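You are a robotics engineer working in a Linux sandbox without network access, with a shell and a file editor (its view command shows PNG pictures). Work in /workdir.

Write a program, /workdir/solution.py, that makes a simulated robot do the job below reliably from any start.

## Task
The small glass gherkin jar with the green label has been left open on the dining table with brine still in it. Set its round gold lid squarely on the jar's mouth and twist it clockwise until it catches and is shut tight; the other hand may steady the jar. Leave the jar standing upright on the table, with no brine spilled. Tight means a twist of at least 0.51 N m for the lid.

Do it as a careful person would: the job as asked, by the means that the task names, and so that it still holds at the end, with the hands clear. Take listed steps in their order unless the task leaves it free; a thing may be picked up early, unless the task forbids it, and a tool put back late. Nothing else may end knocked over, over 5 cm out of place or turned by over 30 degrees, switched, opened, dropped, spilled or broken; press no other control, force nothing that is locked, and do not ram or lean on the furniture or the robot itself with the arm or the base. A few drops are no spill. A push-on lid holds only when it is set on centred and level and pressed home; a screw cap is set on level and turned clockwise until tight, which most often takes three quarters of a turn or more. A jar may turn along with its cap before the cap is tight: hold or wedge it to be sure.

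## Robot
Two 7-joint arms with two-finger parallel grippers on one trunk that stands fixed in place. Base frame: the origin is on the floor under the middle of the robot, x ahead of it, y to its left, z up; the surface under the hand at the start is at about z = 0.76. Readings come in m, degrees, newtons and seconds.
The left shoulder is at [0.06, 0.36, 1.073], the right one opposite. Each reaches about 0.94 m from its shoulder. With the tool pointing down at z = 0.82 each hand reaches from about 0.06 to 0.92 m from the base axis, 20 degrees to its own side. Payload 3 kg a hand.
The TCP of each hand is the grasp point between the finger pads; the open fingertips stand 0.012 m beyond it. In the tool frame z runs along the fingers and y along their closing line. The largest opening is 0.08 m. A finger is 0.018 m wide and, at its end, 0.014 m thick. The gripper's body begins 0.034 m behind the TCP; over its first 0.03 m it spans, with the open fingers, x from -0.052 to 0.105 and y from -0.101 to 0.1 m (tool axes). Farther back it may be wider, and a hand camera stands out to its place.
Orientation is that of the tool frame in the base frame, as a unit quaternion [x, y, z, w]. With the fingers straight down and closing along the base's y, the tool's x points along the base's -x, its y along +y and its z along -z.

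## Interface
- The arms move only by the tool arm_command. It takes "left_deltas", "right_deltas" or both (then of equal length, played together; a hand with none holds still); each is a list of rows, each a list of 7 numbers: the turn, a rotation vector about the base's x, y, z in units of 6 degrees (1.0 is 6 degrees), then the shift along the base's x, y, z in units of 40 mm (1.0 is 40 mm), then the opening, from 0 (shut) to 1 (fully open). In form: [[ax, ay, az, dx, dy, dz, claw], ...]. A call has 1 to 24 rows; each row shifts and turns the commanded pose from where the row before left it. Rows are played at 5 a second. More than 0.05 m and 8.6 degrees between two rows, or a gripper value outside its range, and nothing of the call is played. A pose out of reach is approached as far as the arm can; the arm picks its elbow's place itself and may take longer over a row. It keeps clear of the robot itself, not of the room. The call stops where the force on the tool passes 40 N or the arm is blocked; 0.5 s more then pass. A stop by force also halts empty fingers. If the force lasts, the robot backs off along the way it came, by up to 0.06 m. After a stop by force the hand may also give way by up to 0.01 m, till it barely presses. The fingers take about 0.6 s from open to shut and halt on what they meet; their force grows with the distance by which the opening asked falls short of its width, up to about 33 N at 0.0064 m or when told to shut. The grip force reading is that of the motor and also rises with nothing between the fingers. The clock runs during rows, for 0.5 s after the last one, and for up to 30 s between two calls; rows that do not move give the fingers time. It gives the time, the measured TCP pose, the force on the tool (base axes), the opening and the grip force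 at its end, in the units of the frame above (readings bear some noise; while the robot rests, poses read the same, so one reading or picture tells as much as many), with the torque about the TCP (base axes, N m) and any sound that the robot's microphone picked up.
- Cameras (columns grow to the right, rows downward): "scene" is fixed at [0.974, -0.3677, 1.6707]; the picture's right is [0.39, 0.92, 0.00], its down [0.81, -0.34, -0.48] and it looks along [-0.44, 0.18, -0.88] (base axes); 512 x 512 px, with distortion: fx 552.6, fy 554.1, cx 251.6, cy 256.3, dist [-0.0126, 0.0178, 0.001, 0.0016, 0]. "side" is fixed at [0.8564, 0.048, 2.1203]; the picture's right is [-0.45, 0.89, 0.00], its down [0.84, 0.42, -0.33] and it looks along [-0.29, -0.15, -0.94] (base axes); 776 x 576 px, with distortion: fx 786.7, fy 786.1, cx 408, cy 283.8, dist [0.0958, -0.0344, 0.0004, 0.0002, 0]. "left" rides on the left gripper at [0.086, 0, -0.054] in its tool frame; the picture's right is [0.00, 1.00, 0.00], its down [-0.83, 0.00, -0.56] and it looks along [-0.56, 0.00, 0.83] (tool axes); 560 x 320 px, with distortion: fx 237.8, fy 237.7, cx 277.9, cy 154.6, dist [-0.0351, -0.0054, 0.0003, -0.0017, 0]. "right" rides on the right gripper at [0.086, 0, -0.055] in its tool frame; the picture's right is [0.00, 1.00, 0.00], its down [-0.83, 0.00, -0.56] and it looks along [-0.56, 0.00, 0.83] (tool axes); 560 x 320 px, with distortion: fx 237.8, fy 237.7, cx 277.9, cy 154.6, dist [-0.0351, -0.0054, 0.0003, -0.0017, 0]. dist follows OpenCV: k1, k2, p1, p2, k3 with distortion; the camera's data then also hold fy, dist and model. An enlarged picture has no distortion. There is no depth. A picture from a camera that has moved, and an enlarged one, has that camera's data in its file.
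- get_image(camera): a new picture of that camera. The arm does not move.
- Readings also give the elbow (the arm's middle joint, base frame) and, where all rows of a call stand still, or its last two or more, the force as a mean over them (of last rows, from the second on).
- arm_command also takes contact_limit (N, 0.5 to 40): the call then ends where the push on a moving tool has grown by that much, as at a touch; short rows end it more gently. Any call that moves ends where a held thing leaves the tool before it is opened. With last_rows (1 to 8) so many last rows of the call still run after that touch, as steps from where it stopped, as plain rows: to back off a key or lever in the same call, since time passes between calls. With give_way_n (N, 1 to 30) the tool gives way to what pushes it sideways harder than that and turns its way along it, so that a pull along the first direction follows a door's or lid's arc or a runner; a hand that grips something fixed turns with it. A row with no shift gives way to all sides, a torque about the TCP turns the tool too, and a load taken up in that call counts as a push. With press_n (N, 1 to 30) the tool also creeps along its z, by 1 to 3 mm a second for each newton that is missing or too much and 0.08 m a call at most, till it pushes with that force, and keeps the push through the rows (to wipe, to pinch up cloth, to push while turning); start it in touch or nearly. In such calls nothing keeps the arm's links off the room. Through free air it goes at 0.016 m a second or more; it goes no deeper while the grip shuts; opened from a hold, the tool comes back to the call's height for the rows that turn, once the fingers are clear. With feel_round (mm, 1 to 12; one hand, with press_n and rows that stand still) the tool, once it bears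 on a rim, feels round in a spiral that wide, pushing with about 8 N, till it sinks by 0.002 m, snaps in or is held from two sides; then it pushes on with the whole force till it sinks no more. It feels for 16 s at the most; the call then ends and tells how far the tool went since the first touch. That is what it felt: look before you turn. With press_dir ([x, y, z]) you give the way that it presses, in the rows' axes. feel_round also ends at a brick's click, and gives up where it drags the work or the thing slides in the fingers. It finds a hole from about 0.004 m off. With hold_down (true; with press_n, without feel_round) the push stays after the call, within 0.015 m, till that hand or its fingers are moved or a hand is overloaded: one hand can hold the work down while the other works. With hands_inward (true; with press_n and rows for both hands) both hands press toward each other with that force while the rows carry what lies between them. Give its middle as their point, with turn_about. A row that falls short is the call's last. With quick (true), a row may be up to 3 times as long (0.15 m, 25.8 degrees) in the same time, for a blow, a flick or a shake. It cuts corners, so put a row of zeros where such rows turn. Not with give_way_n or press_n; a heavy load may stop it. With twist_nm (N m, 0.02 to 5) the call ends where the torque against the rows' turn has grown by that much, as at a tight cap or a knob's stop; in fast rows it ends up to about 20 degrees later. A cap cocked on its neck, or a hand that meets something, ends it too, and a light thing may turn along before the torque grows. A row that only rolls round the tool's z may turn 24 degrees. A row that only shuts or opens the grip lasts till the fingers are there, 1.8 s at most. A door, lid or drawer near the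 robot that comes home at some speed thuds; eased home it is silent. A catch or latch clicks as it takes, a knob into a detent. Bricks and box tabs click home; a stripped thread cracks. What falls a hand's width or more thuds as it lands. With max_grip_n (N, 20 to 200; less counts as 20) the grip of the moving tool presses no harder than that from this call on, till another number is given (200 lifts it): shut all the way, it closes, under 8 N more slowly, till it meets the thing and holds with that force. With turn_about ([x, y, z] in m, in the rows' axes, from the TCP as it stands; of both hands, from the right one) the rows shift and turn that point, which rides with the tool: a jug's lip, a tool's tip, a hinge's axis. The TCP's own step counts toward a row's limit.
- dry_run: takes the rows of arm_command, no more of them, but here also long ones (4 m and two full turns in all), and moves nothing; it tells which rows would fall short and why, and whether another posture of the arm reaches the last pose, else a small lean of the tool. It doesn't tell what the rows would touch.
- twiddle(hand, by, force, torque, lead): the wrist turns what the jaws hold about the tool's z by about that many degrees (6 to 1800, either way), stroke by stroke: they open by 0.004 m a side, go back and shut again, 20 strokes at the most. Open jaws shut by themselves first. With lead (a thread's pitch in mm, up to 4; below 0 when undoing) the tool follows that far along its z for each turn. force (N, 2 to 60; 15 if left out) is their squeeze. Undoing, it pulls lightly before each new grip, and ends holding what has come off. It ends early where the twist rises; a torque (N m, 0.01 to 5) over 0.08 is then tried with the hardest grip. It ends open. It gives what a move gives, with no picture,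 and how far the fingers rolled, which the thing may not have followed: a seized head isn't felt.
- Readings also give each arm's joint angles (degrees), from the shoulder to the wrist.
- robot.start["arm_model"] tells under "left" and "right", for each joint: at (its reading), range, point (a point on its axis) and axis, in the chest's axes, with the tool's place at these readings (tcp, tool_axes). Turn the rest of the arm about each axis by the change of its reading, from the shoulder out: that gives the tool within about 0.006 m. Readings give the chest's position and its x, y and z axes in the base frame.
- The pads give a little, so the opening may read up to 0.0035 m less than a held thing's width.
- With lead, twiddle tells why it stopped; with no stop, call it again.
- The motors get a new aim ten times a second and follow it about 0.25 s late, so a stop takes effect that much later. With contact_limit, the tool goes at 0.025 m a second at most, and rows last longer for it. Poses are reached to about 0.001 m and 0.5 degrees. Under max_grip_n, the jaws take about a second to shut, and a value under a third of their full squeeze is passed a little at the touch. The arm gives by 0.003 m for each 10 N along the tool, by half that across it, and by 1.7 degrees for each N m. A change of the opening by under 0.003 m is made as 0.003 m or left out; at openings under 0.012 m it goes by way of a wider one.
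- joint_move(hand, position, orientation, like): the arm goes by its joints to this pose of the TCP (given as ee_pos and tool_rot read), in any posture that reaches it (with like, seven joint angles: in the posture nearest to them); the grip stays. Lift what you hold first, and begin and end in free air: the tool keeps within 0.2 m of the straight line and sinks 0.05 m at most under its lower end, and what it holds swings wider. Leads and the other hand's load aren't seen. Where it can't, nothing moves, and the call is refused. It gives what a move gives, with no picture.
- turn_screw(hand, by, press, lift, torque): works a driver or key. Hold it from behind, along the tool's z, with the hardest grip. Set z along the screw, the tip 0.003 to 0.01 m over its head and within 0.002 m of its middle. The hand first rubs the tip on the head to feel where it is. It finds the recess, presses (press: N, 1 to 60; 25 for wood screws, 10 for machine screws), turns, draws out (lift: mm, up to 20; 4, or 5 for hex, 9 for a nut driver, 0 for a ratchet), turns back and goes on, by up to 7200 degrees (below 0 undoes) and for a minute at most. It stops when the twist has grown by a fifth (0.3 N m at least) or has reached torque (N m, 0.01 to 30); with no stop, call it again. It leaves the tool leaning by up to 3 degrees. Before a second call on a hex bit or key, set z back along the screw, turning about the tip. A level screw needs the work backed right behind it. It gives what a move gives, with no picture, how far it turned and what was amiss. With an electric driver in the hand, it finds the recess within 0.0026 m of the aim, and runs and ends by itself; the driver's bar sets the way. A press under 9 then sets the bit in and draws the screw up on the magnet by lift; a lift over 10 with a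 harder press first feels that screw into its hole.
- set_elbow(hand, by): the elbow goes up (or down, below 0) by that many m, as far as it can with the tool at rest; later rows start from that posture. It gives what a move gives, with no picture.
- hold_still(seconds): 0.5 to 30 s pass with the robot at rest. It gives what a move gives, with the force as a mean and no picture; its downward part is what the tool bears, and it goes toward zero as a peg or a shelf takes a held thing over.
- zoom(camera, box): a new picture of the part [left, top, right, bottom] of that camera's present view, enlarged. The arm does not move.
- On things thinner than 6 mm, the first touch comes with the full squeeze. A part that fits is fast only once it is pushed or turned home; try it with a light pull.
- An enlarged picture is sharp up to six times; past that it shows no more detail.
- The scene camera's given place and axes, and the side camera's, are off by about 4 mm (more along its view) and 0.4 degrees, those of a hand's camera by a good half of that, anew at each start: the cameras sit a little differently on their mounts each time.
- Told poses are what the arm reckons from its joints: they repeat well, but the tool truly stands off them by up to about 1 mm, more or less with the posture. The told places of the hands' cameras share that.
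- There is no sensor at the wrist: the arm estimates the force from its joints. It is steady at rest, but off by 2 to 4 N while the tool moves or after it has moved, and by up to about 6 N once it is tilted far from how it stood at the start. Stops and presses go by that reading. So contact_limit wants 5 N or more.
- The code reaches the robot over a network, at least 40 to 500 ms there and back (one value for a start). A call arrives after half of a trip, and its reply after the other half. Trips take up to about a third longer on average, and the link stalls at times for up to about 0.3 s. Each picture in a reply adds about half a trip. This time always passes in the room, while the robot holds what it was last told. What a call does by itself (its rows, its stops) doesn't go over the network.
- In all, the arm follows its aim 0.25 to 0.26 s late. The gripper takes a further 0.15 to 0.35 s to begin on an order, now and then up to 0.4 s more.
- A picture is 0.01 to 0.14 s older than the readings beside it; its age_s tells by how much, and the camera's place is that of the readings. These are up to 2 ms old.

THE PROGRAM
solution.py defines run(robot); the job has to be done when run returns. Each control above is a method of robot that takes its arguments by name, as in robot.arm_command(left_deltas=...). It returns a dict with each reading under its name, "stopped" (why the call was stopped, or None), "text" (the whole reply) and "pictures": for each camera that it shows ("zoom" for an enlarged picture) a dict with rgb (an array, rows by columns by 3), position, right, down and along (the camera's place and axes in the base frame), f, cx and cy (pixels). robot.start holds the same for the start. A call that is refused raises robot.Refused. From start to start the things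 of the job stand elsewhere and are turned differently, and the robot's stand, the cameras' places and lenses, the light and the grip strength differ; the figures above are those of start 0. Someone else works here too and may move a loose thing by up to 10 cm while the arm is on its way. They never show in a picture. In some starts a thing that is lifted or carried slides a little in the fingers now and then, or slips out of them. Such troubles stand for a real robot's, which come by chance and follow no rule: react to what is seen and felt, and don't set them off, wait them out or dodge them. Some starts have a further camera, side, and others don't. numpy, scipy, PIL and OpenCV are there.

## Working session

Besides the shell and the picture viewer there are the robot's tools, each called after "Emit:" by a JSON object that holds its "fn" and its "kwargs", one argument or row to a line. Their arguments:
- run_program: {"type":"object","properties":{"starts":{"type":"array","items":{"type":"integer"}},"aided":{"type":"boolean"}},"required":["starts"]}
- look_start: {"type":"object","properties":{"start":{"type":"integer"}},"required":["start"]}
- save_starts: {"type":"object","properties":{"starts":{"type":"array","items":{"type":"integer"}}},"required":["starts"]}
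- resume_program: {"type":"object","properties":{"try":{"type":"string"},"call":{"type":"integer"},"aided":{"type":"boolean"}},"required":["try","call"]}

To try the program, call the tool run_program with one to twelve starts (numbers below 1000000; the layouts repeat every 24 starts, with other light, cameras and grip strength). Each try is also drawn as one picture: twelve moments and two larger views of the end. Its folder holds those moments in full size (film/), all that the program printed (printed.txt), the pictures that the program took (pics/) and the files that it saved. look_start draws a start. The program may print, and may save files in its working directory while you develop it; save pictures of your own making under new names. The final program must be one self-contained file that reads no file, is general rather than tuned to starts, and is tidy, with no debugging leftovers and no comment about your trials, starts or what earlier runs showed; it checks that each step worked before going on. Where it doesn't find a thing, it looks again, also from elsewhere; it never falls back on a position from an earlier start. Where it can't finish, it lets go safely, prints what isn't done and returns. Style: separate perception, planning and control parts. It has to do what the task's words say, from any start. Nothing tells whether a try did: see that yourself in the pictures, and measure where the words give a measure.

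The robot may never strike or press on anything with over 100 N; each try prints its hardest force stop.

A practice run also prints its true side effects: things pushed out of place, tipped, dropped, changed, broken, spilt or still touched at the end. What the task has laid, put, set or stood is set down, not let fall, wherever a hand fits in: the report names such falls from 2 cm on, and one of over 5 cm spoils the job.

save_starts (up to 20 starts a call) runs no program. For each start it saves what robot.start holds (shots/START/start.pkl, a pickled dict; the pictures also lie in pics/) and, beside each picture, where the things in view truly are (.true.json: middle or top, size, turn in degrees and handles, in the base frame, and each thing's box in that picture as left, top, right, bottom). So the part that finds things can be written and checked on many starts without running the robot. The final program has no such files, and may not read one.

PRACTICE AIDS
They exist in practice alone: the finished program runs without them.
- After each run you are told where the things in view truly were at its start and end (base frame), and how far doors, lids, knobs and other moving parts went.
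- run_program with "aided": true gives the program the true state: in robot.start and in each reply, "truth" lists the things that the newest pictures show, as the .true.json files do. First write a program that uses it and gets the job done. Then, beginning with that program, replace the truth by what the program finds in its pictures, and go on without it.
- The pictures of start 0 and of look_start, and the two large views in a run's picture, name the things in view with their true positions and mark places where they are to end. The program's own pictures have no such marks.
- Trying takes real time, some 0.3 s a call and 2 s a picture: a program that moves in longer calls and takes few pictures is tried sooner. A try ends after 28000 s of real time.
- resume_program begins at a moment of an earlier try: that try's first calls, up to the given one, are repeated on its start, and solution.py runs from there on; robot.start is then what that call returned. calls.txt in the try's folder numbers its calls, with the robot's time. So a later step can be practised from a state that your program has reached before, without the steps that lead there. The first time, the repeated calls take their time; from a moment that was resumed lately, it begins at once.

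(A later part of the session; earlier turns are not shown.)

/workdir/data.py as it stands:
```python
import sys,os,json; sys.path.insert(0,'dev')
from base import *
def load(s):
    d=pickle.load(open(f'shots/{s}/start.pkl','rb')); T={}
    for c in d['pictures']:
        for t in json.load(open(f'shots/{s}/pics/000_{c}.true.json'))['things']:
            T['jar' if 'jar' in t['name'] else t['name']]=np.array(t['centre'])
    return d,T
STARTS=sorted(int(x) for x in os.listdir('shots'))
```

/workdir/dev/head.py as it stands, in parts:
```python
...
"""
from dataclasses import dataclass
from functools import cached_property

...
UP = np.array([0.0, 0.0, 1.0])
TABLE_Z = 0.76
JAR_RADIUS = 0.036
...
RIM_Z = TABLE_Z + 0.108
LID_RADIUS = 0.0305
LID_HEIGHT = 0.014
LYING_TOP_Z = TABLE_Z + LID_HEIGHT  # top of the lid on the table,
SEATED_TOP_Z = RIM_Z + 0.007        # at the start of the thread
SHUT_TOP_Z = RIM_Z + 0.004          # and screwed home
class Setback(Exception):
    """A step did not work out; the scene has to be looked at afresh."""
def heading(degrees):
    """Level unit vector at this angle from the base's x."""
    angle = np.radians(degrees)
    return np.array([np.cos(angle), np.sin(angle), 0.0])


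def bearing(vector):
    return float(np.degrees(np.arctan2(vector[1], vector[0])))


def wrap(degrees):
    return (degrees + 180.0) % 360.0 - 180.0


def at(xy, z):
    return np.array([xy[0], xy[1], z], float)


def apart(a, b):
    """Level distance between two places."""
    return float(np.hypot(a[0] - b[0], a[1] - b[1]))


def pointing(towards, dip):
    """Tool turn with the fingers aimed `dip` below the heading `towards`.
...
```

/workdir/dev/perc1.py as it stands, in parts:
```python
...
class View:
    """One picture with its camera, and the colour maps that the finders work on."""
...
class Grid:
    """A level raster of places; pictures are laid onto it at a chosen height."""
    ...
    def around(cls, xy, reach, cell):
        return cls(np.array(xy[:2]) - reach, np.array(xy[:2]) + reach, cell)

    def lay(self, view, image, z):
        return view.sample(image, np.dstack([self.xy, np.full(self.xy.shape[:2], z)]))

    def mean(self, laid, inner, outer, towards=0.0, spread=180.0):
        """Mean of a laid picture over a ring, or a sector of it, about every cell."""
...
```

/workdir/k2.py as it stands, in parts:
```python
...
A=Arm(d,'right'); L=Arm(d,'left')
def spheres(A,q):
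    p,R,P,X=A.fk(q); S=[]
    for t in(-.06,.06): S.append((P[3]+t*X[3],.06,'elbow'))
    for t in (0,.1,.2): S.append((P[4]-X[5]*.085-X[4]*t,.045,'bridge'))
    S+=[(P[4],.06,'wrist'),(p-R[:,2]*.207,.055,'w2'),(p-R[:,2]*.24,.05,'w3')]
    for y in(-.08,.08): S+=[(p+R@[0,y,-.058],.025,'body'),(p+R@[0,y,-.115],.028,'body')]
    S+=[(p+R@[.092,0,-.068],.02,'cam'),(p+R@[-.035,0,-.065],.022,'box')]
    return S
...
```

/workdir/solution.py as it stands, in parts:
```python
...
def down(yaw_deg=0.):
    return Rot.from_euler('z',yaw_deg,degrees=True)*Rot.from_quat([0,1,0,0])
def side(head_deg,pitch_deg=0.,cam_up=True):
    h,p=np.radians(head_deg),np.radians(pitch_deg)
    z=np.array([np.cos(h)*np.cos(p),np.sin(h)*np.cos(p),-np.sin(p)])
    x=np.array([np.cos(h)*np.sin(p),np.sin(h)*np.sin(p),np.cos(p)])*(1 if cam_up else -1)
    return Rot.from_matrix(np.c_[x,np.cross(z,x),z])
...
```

```bash
cd /workdir; cat > dev/perc2.py <<'E'


class Table:
    """The outline of the table top, from where the pictures show wood."""

    def __init__(self, views, grid):
        wood = np.nan_to_num([grid.lay(view, view.wood, TABLE_Z) for view in views]).max(axis=0) > 0.5
        square = np.ones((9, 9), np.uint8)
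        wood = cv2.morphologyEx(wood.astype(np.uint8), cv2.MORPH_OPEN, square)
        patches, count = ndimage.label(cv2.morphologyEx(wood, cv2.MORPH_CLOSE, square))
        if count == 0:
            raise Setback("the table is not in view")
        top = patches == 1 + np.argmax(np.bincount(patches.ravel())[1:])
        hull = cv2.convexHull(grid.xy[top].astype(np.float32))
        corners = cv2.approxPolyDP(hull, 0.015, True)[:, 0].astype(float)
        sides = np.roll(corners, -1, axis=0) - corners
        self.lengths = np.linalg.norm(sides, axis=1)
        self.outward = sides[:, ::-1] * [1, -1] / self.lengths[:, None]
        self.outward *= np.sign(np.sum(self.outward * (corners - corners.mean(axis=0)), axis=1))[:, None]
        self.offsets = np.sum(self.outward * corners, axis=1)

    def margin(self, xy):
        """How far inside the outline a place is."""
        return np.min(self.offsets - np.asarray(xy) @ self.outward.T, axis=-1)

    def wall(self, xy):
        """Distance and bearing to the nearest edge on the right that a wall may stand along."""
        room = self.offsets - self.outward @ xy
        backed = (self.lengths > 0.15) & (self.outward[:, 1] < -0.5) & (self.outward[:, 0] > -0.3)
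        if not backed.any():
            return np.inf, 0.0
        nearest = np.argmin(np.where(backed, room, np.inf))
        return float(room[nearest]), bearing(self.outward[nearest])


@dataclass
class Scene:
    table: Table
    jar: np.ndarray
    lid: np.ndarray
    lid_on_jar: bool


@dataclass
class Fitting:
    """The lid as the hand that holds the jar sees it, against the jar's mouth."""
    offset: np.ndarray   # level distance of its middle from the neck's axis
    top_z: float
    normal: np.ndarray

    @property
    def tilt(self):
        return float(np.degrees(np.arccos(min(self.normal[2], 1.0))))
E
cat > dev/plan.py <<'E'


# ---------------------------------------------------------------- planning

SHOULDERS = {"left": np.array([0.06, 0.36]), "right": np.array([0.06, -0.36])}
HOLD_HEADING = 80.0                   # the way the steadying hand points
BEST_JAR_SPOT = np.array([0.60, -0.03])
BEST_LID_SPOT = np.array([0.56, 0.16])
UPRIGHT_REACH = 0.745                 # from a shoulder, with the fingers straight down
HAND_ROOM = 0.165                     # round the jar, for a hand at table level
PASSING_ROOM = 0.08                   # between the lid and a jar that is carried past it


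def spots_near(xy):
    """Places round `xy`, the nearest first."""
    spots = Grid.around(xy, 0.2, 0.01).xy.reshape(-1, 2)
    return spots[np.argsort(np.linalg.norm(spots - xy, axis=1))]


def nearer_side(*places):
    return min(SHOULDERS, key=lambda side: max(apart(SHOULDERS[side], place) for place in places))


def jar_in_reach(jar, table, margin):
    """Whether one hand can hold the jar there while the other works above it."""
    return (0.53 <= jar[0] <= 0.70 and -0.13 <= jar[1] <= 0.10
            and apart(jar, SHOULDERS["left"]) <= UPRIGHT_REACH
            and table.margin(jar) >= margin and table.wall(jar)[0] >= 0.46)


def lid_in_reach(lid, jar):
    """Whether the left hand gets at the lid while the right one holds the jar."""
    return (apart(lid, jar) >= 0.12 and (lid - jar) @ heading(HOLD_HEADING)[:2] >= 0.065
            and 0.3 <= apart(lid, SHOULDERS["left"]) <= UPRIGHT_REACH)


def passes(start, end, lid):
    way = end - start
    nearest = start + way * np.clip((lid - start) @ way / max(way @ way, 1e-9), 0, 1)
    return apart(nearest, lid) >= min(PASSING_ROOM, apart(start, lid) - 0.002)


def next_errand(scene):
    """What has to be shifted first, as ("jar" or "lid", where to); None if nothing."""
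    table, jar, lid = scene.table, scene.jar, scene.lid
    if jar_in_reach(jar, table, 0.04) and (scene.lid_on_jar or lid_in_reach(lid, jar)):
        return None
    slack = 0.012 * heading(HOLD_HEADING)[:2]
    for spot in spots_near(BEST_JAR_SPOT):
        if all(jar_in_reach(spot + miss, table, 0.065) for miss in (slack, -slack)) and (
                scene.lid_on_jar or (lid_in_reach(lid, spot + slack) and passes(jar, spot, lid))):
            return "jar", spot
    if apart(jar, lid) < HAND_ROOM:
        for spot in spots_near((jar + BEST_JAR_SPOT) / 2):
            if apart(spot, lid) >= HAND_ROOM + 0.02 and table.margin(spot) >= 0.07 and passes(jar, spot, lid):
                return "jar", spot
    for spot in spots_near(BEST_LID_SPOT):
        if apart(spot, jar) >= HAND_ROOM + 0.02 and table.margin(spot) >= 0.07:
            return "lid", spot
    raise Setback("there is no room on the table")


def resting_spot(home, table):
    """Where to put the jar back: its own place, but a little off an edge or wall."""
    return max(spots_near(home)[:9], key=lambda spot: min(table.margin(spot), 0.09) - 0.1 * apart(spot, home))


def camera_heading(side, xy, wish):
    """The heading nearest to `wish` that the wrist allows a downward hand's camera there."""
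    back = bearing(SHOULDERS[side] - xy) % 360.0
    low, high = back - 105.0, min(back + 150.0, 340.0)
    middle = (low + high) / 2
    return float(np.clip(middle + wrap(wish - middle), low, high))


def neck_grasp(side, jar, table):
    """Turn of the hand that carries the jar, and the posture that this calls for, if any."""
    room, towards = table.wall(jar)
    if side == "right" and room < 0.2:
        return pointing(towards + 20.0, 38.0), POSTURES["by the wall"]
    return pointing(bearing(SHOULDERS[side] - jar), 115.0), None


POSTURES = {"left parked": [-10, -38, 0, 152, 0, 66, 10],
            "right parked": [12, -26, 2, 144, 1, 62, 13],
            "holding": [15, 23, -9, 129, 106, 85, 27],
            "by the wall": [20, 12, -12, 130, -70, 52, -48]}
PARKING = {"left": np.array([0.40, 0.40, 1.09]), "right": np.array([0.45, -0.26, 1.08])}
E
cat > dev/ctl.py <<'E'


# ----------------------------------------------------------------- control

class Rig:
    """The robot with its latest readings."""

    def __init__(self, robot):
        self.robot = robot
        self.readings = dict(robot.start)
        self.cameras = list(robot.start["pictures"])

    def call(self, control, **arguments):
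        try:
            reply = getattr(self.robot, control)(**arguments)
        except self.robot.Refused as refusal:
            raise Setback(f"{control} was refused: {refusal}") from refusal
        self.readings.update(reply)
        return reply

    def look(self, camera):
        return View(self.call("get_image", camera=camera)["pictures"][camera])


class Arm:
    """One arm: straight moves that are checked, and the gripper."""

    def __init__(self, rig, side):
        self.rig, self.side = rig, side
        self.claw = 1.0

    def read(self, name):
        return np.array(self.rig.readings[f"{self.side}_{name}"], float)

    @property
    def position(self):
        return self.read("ee_pos")

    @property
    def turn(self):
        return Rotation.from_quat(self.read("tool_rot"))

    def look(self):
        return self.rig.look(self.side)

    def play(self, count=1, shift=(0, 0, 0), spin=(0, 0, 0), **options):
        """Shift and spin the tool by so much, in `count` equal rows; why it stopped, or None."""
        row = [float(value) for value in (*np.divide(spin, 6.0 * count), *np.divide(shift, 0.04 * count), self.claw)]
        for done in range(0, count, 24):
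            rows = {f"{self.side}_deltas": [row] * min(24, count - done)}
            stopped = self.rig.call("arm_command", **rows, **options)["stopped"]
            if stopped:
                return stopped
        return None

    def head_for(self, position, turn=None, step=0.03, **options):
        shift = position - self.position
        spin = np.zeros(3) if turn is None else (turn * self.turn.inv()).as_rotvec(degrees=True)
        count = int(np.ceil(max(np.linalg.norm(shift) / step, np.linalg.norm(spin) / 7.0, 1)))
        return self.play(count, shift, spin, **options)

    def go(self, position, turn=None, step=0.03, exact=False, **options):
        """Move in a straight line; a setback unless the tool arrives."""
        stopped = self.head_for(position, turn, step, **options)
        if exact and not stopped and np.linalg.norm(position - self.position) > 0.0007:
            stopped = self.head_for(position, turn, step)
        if stopped or np.linalg.norm(position - self.position) > 0.008:
            raise Setback(f"the {self.side} hand did not arrive: {stopped or 'out of reach'}")

    def lower_until_touch(self, lowest_z):
        self.head_for(at(self.position, lowest_z), step=0.002, contact_limit=6)

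    def swing(self, position, turn, posture):
        """Move by the joints into another posture."""
        stopped = self.rig.call("joint_move", hand=self.side, position=position.tolist(),
                                orientation=turn.as_quat().tolist(), like=posture)["stopped"]
        if stopped:
            raise Setback(f"the {self.side} arm did not arrive: {stopped}")

    def holds(self, width):
        return abs(self.read("grip_width") - width) < 0.006

    def grip(self, width):
        """Shut the fingers; a setback unless they meet something that wide."""
        self.claw = 0.0
        self.play()
        if not self.holds(width):
            self.release()
            raise Setback(f"the {self.side} hand missed its grip")

    def release(self):
        self.claw = 1.0
        self.play()

    def back_out(self, distance):
        self.go(self.position - distance * self.turn.apply(UP), step=0.02)

    def park(self):
        """Out of the other arm's way, looking over the table."""
        goal, upright = PARKING[self.side], pointing(180.0, 90.0)
        if np.linalg.norm(goal - self.position) < 0.01:
            return
        if self.position[2] < 0.96:
            self.head_for(at(self.position, 0.97))
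        if abs(self.read("joint angles")[4]) > 55:
            self.swing(goal, upright, POSTURES[f"{self.side} parked"])
        else:
            self.go(goal, upright, step=0.04)
E
cat > dev/job.py <<'E'


# --------------------------------------------------------------------- job

NECK_WIDTH = 0.055
CARRY_LIFT = 0.023
HOLD_Z = TABLE_Z + 0.062
GRIP_OVER_TOP = 0.0005    # height of the TCP over the top of a lid that it grips
THREAD_PITCH = 0.004
STROKE = 70.0
AIMED_TWIST = 0.9         # N m; leaves a margin over the 0.51 asked for
LEAST_TWIST = 0.7
ROUNDS = 10


class Job:
    def __init__(self, robot):
        self.rig = Rig(robot)
        self.arms = {side: Arm(self.rig, side) for side in ("left", "right")}
        self.twister, self.holder = self.arms["left"], self.arms["right"]
        self.home = None      # where the jar stood, once it has been carried off
        self.tight = False

    def do(self):
        """Work in rounds, each from a fresh look; returns what is left undone."""
        for step in (self.shut_jar, self.return_jar):
            for _ in range(ROUNDS):
                try:
                    if step():
                        break
                except Setback as setback:
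                    print(f"Setback: {setback}.")
        self.park()
        return [what for what, undone in (("the lid is not on tight", not self.tight),
                                          ("the jar is not back in its place", self.home is not None)) if undone]

    def park(self):
        for arm in self.arms.values():
            arm.park()

    def survey(self):
        self.park()
        return read_scene([self.rig.look(camera) for camera in self.rig.cameras])

    # Looking closely

    def locate(self, arm, find, guess, height, headings):
        """A thing's place from two sides, which cancels the error of the camera's mount."""
        seen = []
        for towards in headings:
            arm.go(at(guess, height), pointing(towards, 90.0))
            seen.append(self.sight(arm, find, guess, 0.04))
            guess = seen[-1]
        if apart(*seen) > 0.012:
            raise Setback("the thing moved while it was looked at")
        first, second = (complex(*place) for place in seen)
        turn = np.exp(1j * np.radians(headings[1] - headings[0]))
        place = (first * turn - second) / (turn - 1)
        return np.array([place.real, place.imag])

    @staticmethod
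    def sight(arm, find, expected, tolerance):
        place = find(arm.look(), expected)
        if place is None or apart(place, expected) > tolerance:
            raise Setback("the thing is not where it was seen before")
        return place

    def close_in(self, arm, find, goal, turn, place, halts):
        """Slide the open hand to `goal`, checking at every halt that the thing is still in its place."""
        along = turn.apply(UP)
        try:
            arm.go(goal - halts[0] * along, turn, step=0.02)
            for halt in [*halts[1:], 0.0]:
                self.sight(arm, find, place, 0.008)
                arm.go(goal - halt * along, turn, step=0.005, exact=halt == 0, contact_limit=8)
        except Setback:
            arm.head_for(goal - halts[0] * along, step=0.02)
            raise

    # Shifting things

    def carry_jar(self, scene, spot, grasp_for):
        """Lift the jar by its neck or lid, carry it low and stand it at `spot`."""
        arm = self.arms[nearer_side(scene.jar, spot)]
        turn, posture = neck_grasp(arm.side, grasp_for, scene.table)
        find, width, grip_z = find_collar, NECK_WIDTH, RIM_Z - 0.002
        if scene.lid_on_jar:
            find, width, grip_z = partial(find_lid, top_z=SHUT_TOP_Z), 2 * LID_RADIUS, SHUT_TOP_Z - 0.004
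        hover = at(scene.jar, grip_z) - 0.11 * turn.apply(UP)
        if posture:
            arm.swing(hover + 0.05 * UP, turn, posture)
        arm.go(hover, turn)
        jar = self.sight(arm, find, scene.jar, 0.04)
        self.close_in(arm, find, at(jar, grip_z), turn, jar, (0.065, 0.035))
        try:
            arm.grip(width)
            if self.home is None:
                self.home = jar
            arm.go(at(jar, grip_z + CARRY_LIFT), turn, step=0.004)
            arm.go(at(spot, grip_z + CARRY_LIFT), turn, step=0.008)
        finally:
            if arm.claw == 0 and arm.holds(width):
                arm.lower_until_touch(grip_z - 0.002)
            arm.release()
            arm.back_out(0.11)

    def take_lid(self, arm, lid, top_z, wish):
        """Grip the lid from above, with the camera towards `wish`; returns the hand's turn."""
        towards = camera_heading(arm.side, lid, wish)
        find = partial(find_lid, top_z=top_z)
        lid = self.locate(arm, find, lid, max(top_z + 0.09, 0.93), (towards + (90 if towards < 200 else -90), towards))
        self.close_in(arm, find, at(lid, top_z + GRIP_OVER_TOP), pointing(towards, 90.0), lid, (0.03,))
        arm.grip(2 * LID_RADIUS)
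        return lid

    def lay_lid(self, arm, spot):
        """Put the lid down on the table, if the hand still has it, and let go."""
        if arm.claw == 0 and arm.holds(2 * LID_RADIUS):
            arm.head_for(at(arm.position, max(arm.position[2], RIM_Z + 0.04)), step=0.01)
            arm.go(at(spot, arm.position[2]), step=0.02)
            arm.go(at(spot, LYING_TOP_Z + 0.015), step=0.015)
            arm.lower_until_touch(LYING_TOP_Z - 0.001)
        arm.release()

    def carry_lid(self, scene, spot):
        arm = self.arms[nearer_side(scene.lid, spot)]
        self.take_lid(arm, scene.lid, LYING_TOP_Z, 180.0)
        self.lay_lid(arm, spot)

    # Shutting the jar

    def shut_jar(self):
        scene = self.survey()
        errand = next_errand(scene)
        if errand is None:
            with self.jar_held(scene) as jar:
                self.set_lid_on(scene, jar)
                self.screw_tight(jar)
        elif errand[0] == "jar":
            self.carry_jar(scene, errand[1], scene.jar)
        else:
            self.carry_lid(scene, errand[1])
        return self.tight

    @contextmanager
    def jar_held(self, scene):
        """The right hand steadies the jar from the side; yields the jar's place."""
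        arm, turn = self.holder, pointing(HOLD_HEADING, 0.0)
        find = partial(find_lid, top_z=SEATED_TOP_Z) if scene.lid_on_jar else find_collar
        jar = self.locate(arm, find, scene.jar, RIM_Z + 0.1, (150.0, 240.0))
        arm.park()
        goal = at(jar, HOLD_Z) - 0.003 * heading(HOLD_HEADING)
        arm.swing(goal - 0.09 * heading(HOLD_HEADING) + 0.14 * UP, turn, POSTURES["holding"])
        self.sight(arm, find, jar, 0.015)
        self.close_in(arm, find, goal, turn, jar, (0.09, 0.055, 0.03))
        try:
            arm.grip(2 * JAR_RADIUS)
            yield jar
        finally:
            self.twister.park()
            arm.release()
            arm.back_out(0.09)

    def set_lid_on(self, scene, jar):
        """Bring the lid over the mouth, centre it by eye and press it onto the neck."""
        arm, turn = self.twister, pointing(HOLD_HEADING, 90.0)
        neck = find_neck(self.holder.look())
        spot = self.take_lid(arm, scene.lid, LYING_TOP_Z, bearing(scene.lid - jar))
        try:
            arm.go(at(spot, RIM_Z + 0.04), step=0.02)
            arm.go(at(jar, RIM_Z + 0.04), turn, step=0.02)
            arm.go(at(jar, RIM_Z + LID_HEIGHT + 0.008), turn, step=0.005, contact_limit=8)
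            for _ in range(4):
                fitting = find_fitting(self.holder.look(), neck, arm.position)
                if np.linalg.norm(fitting.offset) < 0.0005:
                    break
                arm.go(at(arm.position[:2] - fitting.offset, RIM_Z + LID_HEIGHT + 0.005), turn, exact=True)
            arm.lower_until_touch(SHUT_TOP_Z - 0.003)
            arm.play(5, press_n=8)
            if find_fitting(self.holder.look(), neck, arm.position).top_z > SEATED_TOP_Z + 0.003:
                arm.play(5, press_n=8, feel_round=4)
            fitting = find_fitting(self.holder.look(), neck, arm.position)
            if fitting.top_z > SEATED_TOP_Z + 0.003 or fitting.tilt > 3:
                raise Setback("the lid does not sit squarely on the neck")
        except Setback:
            self.lay_lid(arm, spot)
            raise
        arm.play(1, 0.002 * UP)
        arm.release()
        arm.go(at(arm.position, RIM_Z + 0.05), step=0.02)
        self.neck = neck

    def twist(self):
        """The twist between the hands, as both arms feel it."""
        return float(self.twister.read("ft_torque")[2] - self.holder.read("ft_torque")[2]) / 2

    def screw_tight(self, jar):
        arm = self.twister
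        start = HOLD_HEADING + STROKE / 2
        find = partial(find_lid, top_z=SEATED_TOP_Z)
        axis = self.locate(arm, find, jar, RIM_Z + 0.09, (start - 80.0, start))
        arm.go(at(axis, RIM_Z + 0.03), step=0.02)
        turned = 0.0
        for _ in range(10):
            arm.go(at(axis, SEATED_TOP_Z - min(turned, 270) / 360 * THREAD_PITCH), pointing(start, 90.0), step=0.005, exact=True)
            self.holder.look()
            slack = self.twist()
            arm.grip(2 * LID_RADIUS)
            swept, twist = self.stroke(slack, press=turned < 100)
            turned += swept
            print(f"stroke {swept:.0f} total {turned:.0f} twist {twist:.2f} slack {slack:.2f}", arm.read("contact_force"))
            arm.release()
            if twist >= AIMED_TWIST and swept < 15:
                self.tight = True
                break
        arm.go(at(arm.position, RIM_Z + 0.05), step=0.02)
        find_fitting(self.holder.look(), self.neck, at(axis, SHUT_TOP_Z))

    def stroke(self, slack, press):
        """Turn the gripped lid clockwise, in small steps once it resists; returns the angle and twist."""
        arm = self.twister
        start, swept, twist = arm.turn, 0.0, 0.0
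        if press:
            arm.play(3, press_n=6)
        while swept < STROKE - 2 and twist < AIMED_TWIST:
            if twist < 0.3 and swept > 0:
                angle = STROKE - swept
                options = {"press_n": 6} if press else {"shift": -UP * angle / 360 * THREAD_PITCH}
                arm.play(int(np.ceil(angle / 4)), spin=-angle * UP, twist_nm=0.5, **options)
            else:
                arm.play(3, spin=-3.0 * UP)
            swept = -(arm.turn * start.inv()).as_rotvec(degrees=True)[2]
            twist = self.twist() - slack
        return swept, twist

    def return_jar(self):
        if self.home is None:
            return True
        scene = self.survey()
        if apart(scene.jar, self.home) < 0.035:
            self.home = None
            return True
        self.carry_jar(scene, resting_spot(self.home, scene.table), self.home)
        return False


def run(robot):
    undone = Job(robot).do()
    print("Not done: " + "; ".join(undone) + "." if undone else "The jar is shut tight and stands in its place.")
E
cat > dev/log.py <<'E'


# ---- DEV ONLY: logging wrapper
import pickle, sys, warnings
warnings.simplefilter('ignore'); np.set_printoptions(precision=4, suppress=True, linewidth=200)
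TRUTH={}; _N=[0]
def _note(rep):
    for t in rep.get('truth') or []: TRUTH['jar' if 'jar' in t['name'] else t['name']]=t
def _T(k): return np.array(TRUTH[k]['centre'])
def _where():
    f=sys._getframe(2); names=[]
    while f:
        if f.f_code.co_name in ('survey','carry_jar','take_lid','lay_lid','jar_held','set_lid_on','screw_tight','return_jar','locate','close_in','park','stroke','flip_lid'): names.append(f.f_code.co_name)
        f=f.f_back
    return '.'.join(names[::-1])
_call=Rig.call
def _logged(self,control,**kw):
    rep=_call(self,control,**kw); old={k:_T(k) for k in TRUTH}; _note(rep); w=_where()
    ex=[l[:220] for l in rep['text'].split('\n') if not l.startswith(('left_','right_','chest','clock')) and 'joints allow' not in l and 'changed by as much' not in l]
    if ex and control!='get_image': print('   ! t%.0f'%rep['clock'],w,ex)
    if control=='get_image':
        _N[0]+=1; c=kw['camera']; p=dict(rep['pictures'][c]); p['png']=cv2.imencode('.png',np.asarray(p.pop('rgb'))[:,:,::-1])[1]
        pickle.dump({'pic':p,'cam':c,'where':w,'truth':dict(TRUTH),'read':{k:v for k,v in self.readings.items() if k not in('pictures','arm_model','truth')}},open('p%03d_%s_%s.pkl'%(_N[0],c,w),'wb'))
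        ch=[(k,_T(k),round(TRUTH[k]['tilt'],1)) for k in TRUTH if k not in old or np.linalg.norm(_T(k)-old[k])>0.0015]
        if ch: print('   p%d t%.0f'%(_N[0],rep['clock']),w,*ch,'L',np.array(rep['left_ee_pos']))
    return rep
Rig.call=_logged
_run=run
def run(robot):
    _note(robot.start); print(*[(k,_T(k)) for k in TRUTH]); _run(robot)
E
cat > dev/truth.py <<'E'


# ---- DEV ONLY: truth in place of perception
def read_scene(views):
    g=Grid((0.2,-0.75),(1.15,0.65),0.003)
    return Scene(Table(views,g),_T('jar')[:2],_T('lid')[:2],_T('lid')[2]>0.85)
def find_collar(view,guess): return _T('jar')[:2]
def find_lid(view,guess,top_z): return _T('lid')[:2]
def find_neck(view): return None
def find_fitting(view,neck,guess):
    t=np.radians(TRUTH['lid']['tilt'])
    f=Fitting((_T('lid')-_T('jar'))[:2],_T('lid')[2]+0.007,np.array([0,np.sin(t),np.cos(t)])); print('   fitting',f.offset*1000,f.top_z,round(f.tilt,1)); return f
E
sed -i 's/^from functools import cached_property/from functools import cached_property, partial/; s/^from dataclasses import dataclass/from contextlib import contextmanager\nfrom dataclasses import dataclass/' dev/head.py
cat dev/head.py dev/perc1.py dev/perc2.py dev/plan.py dev/ctl.py dev/job.py dev/log.py dev/truth.py > solution.py
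cat > t3.py <<'E'
from data import *
exec(''.join(open('dev/%s.py'%n).read() for n in ('head','perc1','perc2','plan')))
G=Grid((0.2,-0.75),(1.15,0.65),0.003)
for s in range(24):
    d,T=load(s); t=Table([View(p) for p in d['pictures'].values()],G)
    sc=Scene(t,T['jar'][:2],T['lid'][:2],False)
    e=next_errand(sc)
    print(s,sc.jar,sc.lid,'margin %.3f'%t.margin(sc.jar),np.round(t.wall(sc.jar),2),e,e and nearer_side(sc.jar,e[1]),resting_spot(sc.jar,t)-sc.jar)
E
python3 t3.py; python3 - <<'E'
from k2 import *
q=L.ik(np.array([0.40,0.40,1.09]),down(0),[10,-33,0,149,0,64,10]); print(q.round())
R=side(-70,38); z=R.apply(Z)
for g in([0.6,-0.03,0.89],np.array([0.6,-0.03,0.868])-0.11*z,np.array([0.6,-0.03,0.92])-0.11*z):
    q2=A.ik(np.array(g),R,[50,12,-12,130,-70,52,-48]); print(q2.round(),min((np.linalg.norm(a[0]-b[0])-a[1]-b[1],a[2],b[2]) for a in spheres(L,q) for b in spheres(A,q2)))
E
```

```text
0 [ 0.641 -0.463] [0.57 0.11] margin 0.039 [  0.04 -89.58] ('jar', array([ 0.6 , -0.03])) right [0.   0.01]
1 [ 0.626 -0.518] [0.47 0.01] margin 0.084 [  0.08 -89.81] ('jar', array([ 0.59, -0.09])) right [0.   0.01]
2 [ 0.765 -0.115] [0.608 0.057] margin 0.249 [  0.39 -46.04] ('jar', array([ 0.57, -0.07])) right [0. 0.]
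3 [ 0.634 -0.182] [0.573 0.092] margin 0.107 [  0.37 -46.26] ('jar', array([ 0.6 , -0.04])) right [0. 0.]
4 [ 0.634 -0.024] [0.608 0.128] margin 0.160 [  0.49 -46.69] None None [0. 0.]
5 [ 0.784 -0.162] [0.608 0.057] margin 0.220 [  0.33 -45.75] ('jar', array([ 0.57, -0.07])) right [0. 0.]
6 [ 0.572 -0.092] [0.643 0.021] margin 0.117 [  0.59 -45.92] None None [0. 0.]
7 [ 0.59  -0.109] [0.608 0.057] margin 0.119 [  0.51 -45.  ] None None [0. 0.]
8 [ 0.676 -0.253] [0.608 0.057] margin 0.085 [  0.34 -45.99] ('jar', array([ 0.57, -0.07])) right [0.01 0.  ]
9 [0.793 0.113] [0.608 0.057] margin 0.355 [  0.52 -45.32] ('jar', array([ 0.6 , -0.08])) left [ 0. -0.]
10 [ 0.747 -0.135] [0.608 0.198] margin 0.118 [  0.29 -46.71] ('jar', array([ 0.59, -0.03])) right [0. 0.]
11 [ 0.723 -0.254] [0.679 0.057] margin 0.072 [  0.36 -46.76] ('jar', array([ 0.59, -0.04])) right [0.01 0.01]
12 [ 0.714 -0.303] [0.608 0.057] margin 0.075 [  0.28 -46.69] ('jar', array([ 0.57, -0.07])) right [0.01 0.01]
13 [ 0.655 -0.13 ] [0.643 0.092] margin 0.106 [  0.44 -45.88] ('jar', array([ 0.6 , -0.04])) right [0. 0.]
14 [ 0.751 -0.098] [0.573 0.092] margin 0.242 [  0.35 -46.45] ('jar', array([ 0.6 , -0.04])) right [0. 0.]
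15 [ 0.545 -0.101] [0.643 0.021] margin 0.094 [  0.6  -46.95] None None [0. 0.]
16 [ 0.775 -0.041] [0.643 0.021] margin 0.297 [  0.48 -48.53] ('jar', array([ 0.56, -0.08])) right [0. 0.]
17 [ 0.655 -0.164] [0.643 0.092] margin 0.090 [  0.43 -45.  ] ('jar', array([ 0.6 , -0.04])) right [0. 0.]
18 [ 0.728 -0.097] [0.679 0.057] margin 0.180 [   0.3 -105.1] ('jar', array([ 0.634 , -0.1235])) right [0. 0.]
19 [ 0.732 -0.179] [0.573 0.092] margin 0.165 [  0.31 -45.3 ] ('jar', array([ 0.6 , -0.04])) right [0. 0.]
20 [ 0.792 -0.116] [0.47 0.11] margin 0.356 [  0.39 -89.77] ('jar', array([ 0.6 , -0.03])) right [0. 0.]
21 [ 0.73  -0.128] [0.573 0.092] margin 0.207 [  0.35 -45.86] ('jar', array([ 0.6 , -0.04])) right [0. 0.]
22 [ 0.639 -0.269] [0.67 0.11] margin 0.213 [  0.23 -91.  ] ('jar', array([ 0.6 , -0.02])) right [0. 0.]
23 [0.865 0.055] [0.643 0.021] margin 0.283 [  0.48 -45.75] ('jar', array([ 0.6 , -0.11])) left [0. 0.]
[  4. -39.  -9. 151.  -6.  67.  -1.]
[ 52.  41. -10.  91. -41.  78. -47.] (np.float64(0.1560320701339546), 'bridge', 'w3')
[ 56.  45.  -7.  77. -38.  90. -49.] (np.float64(0.06704235736745587), 'bridge', 'w3')
[ 57.  41.  -8.  76. -38.  93. -52.] (np.float64(0.026791164267283674), 'bridge', 'w3')
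```

```bash
cd /workdir; python3 - <<'E'
import re
p=open('dev/plan.py').read()
p=p.replace('"left parked": [-10, -38, 0, 152, 0, 66, 10]','"left parked": [-10, -38, -5, 151, -3, 67, -14]').replace('np.array([0.40, 0.40, 1.09])','np.array([0.39, 0.47, 1.09])')
open('dev/plan.py','w').write(p)
p=open('dev/ctl.py').read()
p=p.replace('''if abs(self.read("joint angles")[4]) > 55:''','''if self.turn.apply(UP)[2] > -0.8:''')
open('dev/ctl.py','w').write(p)
p=open('dev/perc2.py').read()
p=p.replace('self.lengths > 0.15','self.lengths > 0.28')
open('dev/perc2.py','w').write(p)
E
sed -i 's/(1.15,0.65)/(1.25,0.65)/' dev/truth.py t3.py; python3 t3.py | cut -c1-110
cat > b.sh <<'E'
#!/bin/sh
# usage: b.sh truth|log|final
cd /workdir; P="dev/head.py dev/perc1.py dev/perc2.py"; [ -f dev/perc3.py ] && P="$P dev/perc3.py"; P="$P dev/plan.py dev/ctl.py dev/job.py"
case $1 in truth) P="$P dev/log.py dev/truth.py";; log) P="$P dev/log.py";; esac
shift; cat $P $@ > solution.py; python3 -m py_compile solution.py; wc -l solution.py
E
chmod +x b.sh; ./b.sh truth
```

```text
0 [ 0.641 -0.463] [0.57 0.11] margin 0.039 [  0.04 -89.62] ('jar', array([ 0.6 , -0.03])) right [0.   0.01]
1 [ 0.626 -0.518] [0.47 0.01] margin 0.083 [  0.08 -90.17] ('jar', array([ 0.59, -0.09])) right [0.   0.01]
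2 [ 0.765 -0.115] [0.608 0.057] margin 0.249 [  0.39 -45.49] ('jar', array([ 0.57, -0.07])) right [0. 0.]
3 [ 0.634 -0.182] [0.573 0.092] margin 0.107 [  0.37 -46.16] ('jar', array([ 0.6 , -0.04])) right [0. 0.]
4 [ 0.634 -0.024] [0.608 0.128] margin 0.160 [  0.49 -43.99] None None [0. 0.]
5 [ 0.784 -0.162] [0.608 0.057] margin 0.220 [  0.33 -45.  ] ('jar', array([ 0.57, -0.07])) right [0. 0.]
6 [ 0.572 -0.092] [0.643 0.021] margin 0.117 [  0.59 -46.53] None None [0. 0.]
7 [ 0.59  -0.109] [0.608 0.057] margin 0.119 [  0.51 -44.76] None None [0. 0.]
8 [ 0.676 -0.253] [0.608 0.057] margin 0.085 [  0.34 -45.48] ('jar', array([ 0.57, -0.07])) right [0.01 0.  ]
9 [0.793 0.113] [0.608 0.057] margin 0.400 [  0.52 -45.  ] ('jar', array([ 0.6 , -0.08])) left [ 0. -0.]
10 [ 0.747 -0.135] [0.608 0.198] margin 0.118 [  0.29 -46.23] ('jar', array([ 0.59, -0.03])) right [0. 0.]
11 [ 0.723 -0.254] [0.679 0.057] margin 0.072 [  0.35 -45.87] ('jar', array([ 0.59, -0.04])) right [0.01 0.01]
12 [ 0.714 -0.303] [0.608 0.057] margin 0.075 [  0.28 -45.97] ('jar', array([ 0.57, -0.07])) right [0.01 0.01]
13 [ 0.655 -0.13 ] [0.643 0.092] margin 0.106 [  0.44 -45.29] ('jar', array([ 0.6 , -0.04])) right [0. 0.]
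14 [ 0.751 -0.098] [0.573 0.092] margin 0.242 [  0.35 -45.92] ('jar', array([ 0.6 , -0.04])) right [0. 0.]
15 [ 0.545 -0.101] [0.643 0.021] margin 0.094 [  0.6  -46.62] None None [0. 0.]
16 [ 0.775 -0.041] [0.643 0.021] margin 0.297 [  0.48 -46.95] ('jar', array([ 0.56, -0.08])) right [0. 0.]
17 [ 0.655 -0.164] [0.643 0.092] margin 0.090 [  0.43 -45.  ] ('jar', array([ 0.6 , -0.04])) right [0. 0.]
18 [ 0.728 -0.097] [0.679 0.057] margin 0.184 [  0.46 -46.43] ('jar', array([ 0.59, -0.04])) right [0. 0.]
19 [ 0.732 -0.179] [0.573 0.092] margin 0.165 [  0.32 -46.14] ('jar', array([ 0.6 , -0.04])) right [0. 0.]
20 [ 0.792 -0.116] [0.47 0.11] margin 0.390 [  0.39 -89.8 ] ('jar', array([ 0.6 , -0.03])) right [0. 0.]
21 [ 0.73  -0.128] [0.573 0.092] margin 0.207 [  0.34 -45.43] ('jar', array([ 0.6 , -0.04])) right [0. 0.]
22 [ 0.639 -0.269] [0.67 0.11] margin 0.213 [  0.23 -90.65] ('jar', array([ 0.6 , -0.02])) right [0. 0.]
23 [0.865 0.055] [0.643 0.021] margin 0.382 [  0.47 -45.26] ('jar', array([ 0.6 , -0.11])) left [0. 0.]
728 solution.py
```

Emit:
{"fn": "run_program", "kwargs": {
  "starts": [0,2,4,23],
  "aided": true
}}

```text
start 0: the program ran to its end; ended at 237 s after 153 calls; force stops 0; side effects: none; picture: runs/015_start0/film.png
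truly, at the start (base frame, m): finished gherkins jar middle [0.641, -0.463, 0.814], turned 37.0 degrees; lid middle [0.57, 0.11, 0.767], turned -90.0 degrees
truly, at the end (base frame, m): finished gherkins jar middle [0.641, -0.453, 0.814], turned 25.0 degrees; lid middle [0.641, -0.453, 0.865], turned -33.0 degrees
('jar', array([ 0.641, -0.463,  0.814])) ('lid', array([0.57 , 0.11 , 0.767]))
   fitting [ 0. -1.] 0.891 0.0
   fitting [0. 0.] 0.887 1.0
   fitting [0. 0.] 0.875 0.0
   fitting [0. 0.] 0.875 0.0
stroke 70 total 70 twist 0.04 slack 0.24 [-0.2  1.   5. ]
stroke 70 total 140 twist 0.10 slack 0.13 [-0.4  1.   5.6]
stroke 70 total 210 twist 0.07 slack 0.19 [-0.1  0.5 -0.5]
   ! t160 screw_tight.stroke ['stopped in row 12 (left hand): the torque grew by the amount asked; the commanded pose is now the measured one']
   ! t161 screw_tight.stroke ['stopped in row 3 (left hand): the torque grew by the amount asked; the commanded pose is now the measured one']
   ! t162 screw_tight.stroke ['stopped in row 3 (left hand): the torque grew by the amount asked; the commanded pose is now the measured one']
   ! t163 screw_tight.stroke ['stopped in row 3 (left hand): the torque grew by the amount asked; the commanded pose is now the measured one']
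   ! t164 screw_tight.stroke ['stopped in row 3 (left hand): the torque grew by the amount asked; the commanded pose is now the measured one']
   ! t166 screw_tight.stroke ['stopped in row 3 (left hand): the torque grew by the amount asked; the commanded pose is now the measured one']
   ! t167 screw_tight.stroke ['stopped in row 3 (left hand): the torque grew by the amount asked; the commanded pose is now the measured one']
   ! t168 screw_tight.stroke ['stopped in row 2 (left hand): the torque grew by the amount asked; the commanded pose is now the measured one']
   ! t169 screw_tight.stroke ['stopped in row 2 (left hand): the torque grew by the amount asked; the commanded pose is now the measured one']
   ! t170 screw_tight.stroke ['stopped in row 1 (left hand): the torque grew by the amount asked; the commanded pose is now the measured one']
stroke 68 total 278 twist 0.10 slack 0.20 [ 0.5 -0.6  0.5]
stroke 4 total 282 twist 1.01 slack 0.22 [ 7.1 -0.9  0.5]
   fitting [0. 0.] 0.872 0.0
The jar is shut tight and stands in its place.

start 2: the program ran to its end; ended at 743 s after 405 calls; force stops 16, the hardest at 57 N; side effects: none; picture: runs/015_start2/film.png
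truly, at the start (base frame, m): finished gherkins jar middle [0.765, -0.115, 0.814], turned 115.0 degrees; lid middle [0.608, 0.057, 0.767], turned -45.0 degrees
truly, at the end (base frame, m): finished gherkins jar middle [0.765, -0.115, 0.814], turned 95.0 degrees; lid middle [0.765, -0.115, 0.866], turned 118.0 degrees
mmanded pose is now the measured one']
   ! t693 jar_held.park ['the right wrist leant on something, up to 45 N', 'hardest press of base, trunk or arm so far: 109 N', 'stops so far: 17, the hardest at 57 N']
   ! t698 jar_held.park ['hardest press of base, trunk or arm so far: 109 N', 'stops so far: 17, the hardest at 57 N']
   ! t699 jar_held ['hardest press of base, trunk or arm so far: 109 N', 'stops so far: 17, the hardest at 57 N']
   ! t701 jar_held ['hardest press of base, trunk or arm so far: 109 N', 'stops so far: 17, the hardest at 57 N']
Setback: the left hand did not arrive: stopped in row 7 (left hand): the force on the tool passed its limit at 40 N (the readings are from after the stop) (hand on the other arm); the commanded pose is now the measured one.
   ! t703 return_jar.survey.park.park ['hardest press of base, trunk or arm so far: 109 N', 'stops so far: 17, the hardest at 57 N']
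   ! t707 return_jar.survey.park.park ['hardest press of base, trunk or arm so far: 109 N', 'stops so far: 17, the hardest at 57 N']
   ! t712 return_jar.carry_jar ['hardest press of base, trunk or arm so far: 109 N', 'stops so far: 17, the hardest at 57 N']
   ! t715 return_jar.carry_jar.close_in ['hardest press of base, trunk or arm so far: 109 N', 'stops so far: 17, the hardest at 57 N']
   ! t718 return_jar.carry_jar.close_in ['hardest press of base, trunk or arm so far: 109 N', 'stops so far: 17, the hardest at 57 N']
   ! t721 return_jar.carry_jar.close_in ['hardest press of base, trunk or arm so far: 109 N', 'stops so far: 17, the hardest at 57 N']
   ! t723 return_jar.carry_jar ['hardest press of base, trunk or arm so far: 109 N', 'stops so far: 17, the hardest at 57 N']
   ! t725 return_jar.carry_jar ['hardest press of base, trunk or arm so far: 109 N', 'stops so far: 17, the hardest at 57 N']
   ! t730 return_jar.carry_jar ['hardest press of base, trunk or arm so far: 109 N', 'stops so far: 17, the hardest at 57 N']
   ! t734 return_jar.carry_jar ['hardest press of base, trunk or arm so far: 109 N', 'stops so far: 17, the hardest at 57 N']
   ! t736 return_jar.carry_jar ['hardest press of base, trunk or arm so far: 109 N', 'stops so far: 17, the hardest at 57 N']
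   ! t738 return_jar.carry_jar ['hardest press of base, trunk or arm so far: 109 N', 'stops so far: 17, the hardest at 57 N']
   ! t740 return_jar.survey.park.park ['hardest press of base, trunk or arm so far: 109 N', 'stops so far: 17, the hardest at 57 N']
Not done: the lid is not on tight.

start 4: the program ran to its end; ended at 159 s after 105 calls; force stops 0; side effects: none; picture: runs/015_start4/film.png
truly, at the start (base frame, m): finished gherkins jar middle [0.634, -0.024, 0.814], turned 1.0 degrees; lid middle [0.608, 0.128, 0.767], turned -45.0 degrees
truly, at the end (base frame, m): finished gherkins jar middle [0.637, -0.023, 0.814], turned -11.0 degrees; lid middle [0.637, -0.023, 0.865], turned 16.0 degrees
wist 0.10 slack -0.26 [-4.1 -1.   5. ]
stroke 70 total 140 twist 0.02 slack -0.13 [-2.5 -2.3  5. ]
stroke 70 total 210 twist 0.08 slack -0.26 [-2.6 -3.2  0.8]
   ! t115 screw_tight.stroke ['stopped in row 3 (left hand): the torque grew by the amount asked; the commanded pose is now the measured one']
   ! t116 screw_tight.stroke ['stopped in row 3 (left hand): the torque grew by the amount asked; the commanded pose is now the measured one']
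   ! t117 screw_tight.stroke ['stopped in row 3 (left hand): the torque grew by the amount asked; the commanded pose is now the measured one']
   ! t118 screw_tight.stroke ['stopped in row 3 (left hand): the torque grew by the amount asked; the commanded pose is now the measured one']
   ! t121 screw_tight.stroke ['stopped in row 10 (left hand): the torque grew by the amount asked; the commanded pose is now the measured one']
   ! t122 screw_tight.stroke ['stopped in row 3 (left hand): the torque grew by the amount asked; the commanded pose is now the measured one']
   ! t123 screw_tight.stroke ['stopped in row 3 (left hand): the torque grew by the amount asked; the commanded pose is now the measured one']
   ! t124 screw_tight.stroke ['stopped in row 3 (left hand): the torque grew by the amount asked; the commanded pose is now the measured one']
   ! t125 screw_tight.stroke ['stopped in row 3 (left hand): the torque grew by the amount asked; the commanded pose is now the measured one']
   ! t126 screw_tight.stroke ['stopped in row 3 (left hand): the torque grew by the amount asked; the commanded pose is now the measured one']
   ! t128 screw_tight.stroke ['stopped in row 3 (left hand): the torque grew by the amount asked; the commanded pose is now the measured one']
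   ! t129 screw_tight.stroke ['stopped in row 2 (left hand): the torque grew by the amount asked; the commanded pose is now the measured one']
   ! t130 screw_tight.stroke ['stopped in row 2 (left hand): the torque grew by the amount asked; the commanded pose is now the measured one']
   ! t131 screw_tight.stroke ['stopped in row 1 (left hand): the torque grew by the amount asked; the commanded pose is now the measured one']
   ! t132 screw_tight.stroke ['stopped in row 1 (left hand): the torque grew by the amount asked; the commanded pose is now the measured one']
stroke 69 total 279 twist 0.15 slack -0.20 [-1.6 -3.4  0.6]
stroke 4 total 283 twist 0.95 slack -0.18 [ 3.8 -1.4  0.4]
   fitting [0. 0.] 0.872 0.0
The jar is shut tight and stands in its place.

start 23: the program ran to its end; ended at 257 s after 138 calls; force stops 0; side effects: none; picture: runs/015_start23/film.png
truly, at the start (base frame, m): finished gherkins jar middle [0.865, 0.055, 0.814], turned -4.0 degrees; lid middle [0.643, 0.021, 0.767], turned -45.0 degrees
truly, at the end (base frame, m): finished gherkins jar middle [0.864, 0.057, 0.814], turned -13.0 degrees
('jar', array([0.865, 0.055, 0.814])) ('lid', array([0.643, 0.021, 0.767]))
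   fitting [0. 0.] 0.889 1.0
   fitting [0. 0.] 0.875 0.0
   fitting [0. 0.] 0.874 0.0
stroke 70 total 70 twist -0.04 slack 0.00 [-2.6  2.7  7.3]
stroke 70 total 140 twist 0.09 slack -0.05 [-2.2  0.7  4.4]
stroke 70 total 210 twist 0.16 slack -0.14 [-2.1  0.6 -0.1]
   ! t173 screw_tight.stroke ['stopped in row 13 (left hand): the torque grew by the amount asked; the commanded pose is now the measured one']
   ! t175 screw_tight.stroke ['stopped in row 3 (left hand): the torque grew by the amount asked; the commanded pose is now the measured one']
   ! t176 screw_tight.stroke ['stopped in row 3 (left hand): the torque grew by the amount asked; the commanded pose is now the measured one']
   ! t177 screw_tight.stroke ['stopped in row 3 (left hand): the torque grew by the amount asked; the commanded pose is now the measured one']
   ! t179 screw_tight.stroke ['stopped in row 3 (left hand): the torque grew by the amount asked; the commanded pose is now the measured one']
   ! t180 screw_tight.stroke ['stopped in row 3 (left hand): the torque grew by the amount asked; the commanded pose is now the measured one']
   ! t181 screw_tight.stroke ['stopped in row 2 (left hand): the torque grew by the amount asked; the commanded pose is now the measured one']
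   ! t183 screw_tight.stroke ['stopped in row 2 (left hand): the torque grew by the amount asked; the commanded pose is now the measured one']
   ! t184 screw_tight.stroke ['stopped in row 1 (left hand): the torque grew by the amount asked; the commanded pose is now the measured one']
   ! t186 screw_tight.stroke ['stopped in row 1 (left hand): the torque grew by the amount asked; the commanded pose is now the measured one']
stroke 69 total 279 twist 0.09 slack 0.03 [-0.2  0.5 -0.8]
stroke 4 total 283 twist 0.92 slack -0.06 [ 4.1  1.5 -1.3]
   fitting [0. 0.] 0.872 0.0
The jar is shut tight and stands in its place.
```

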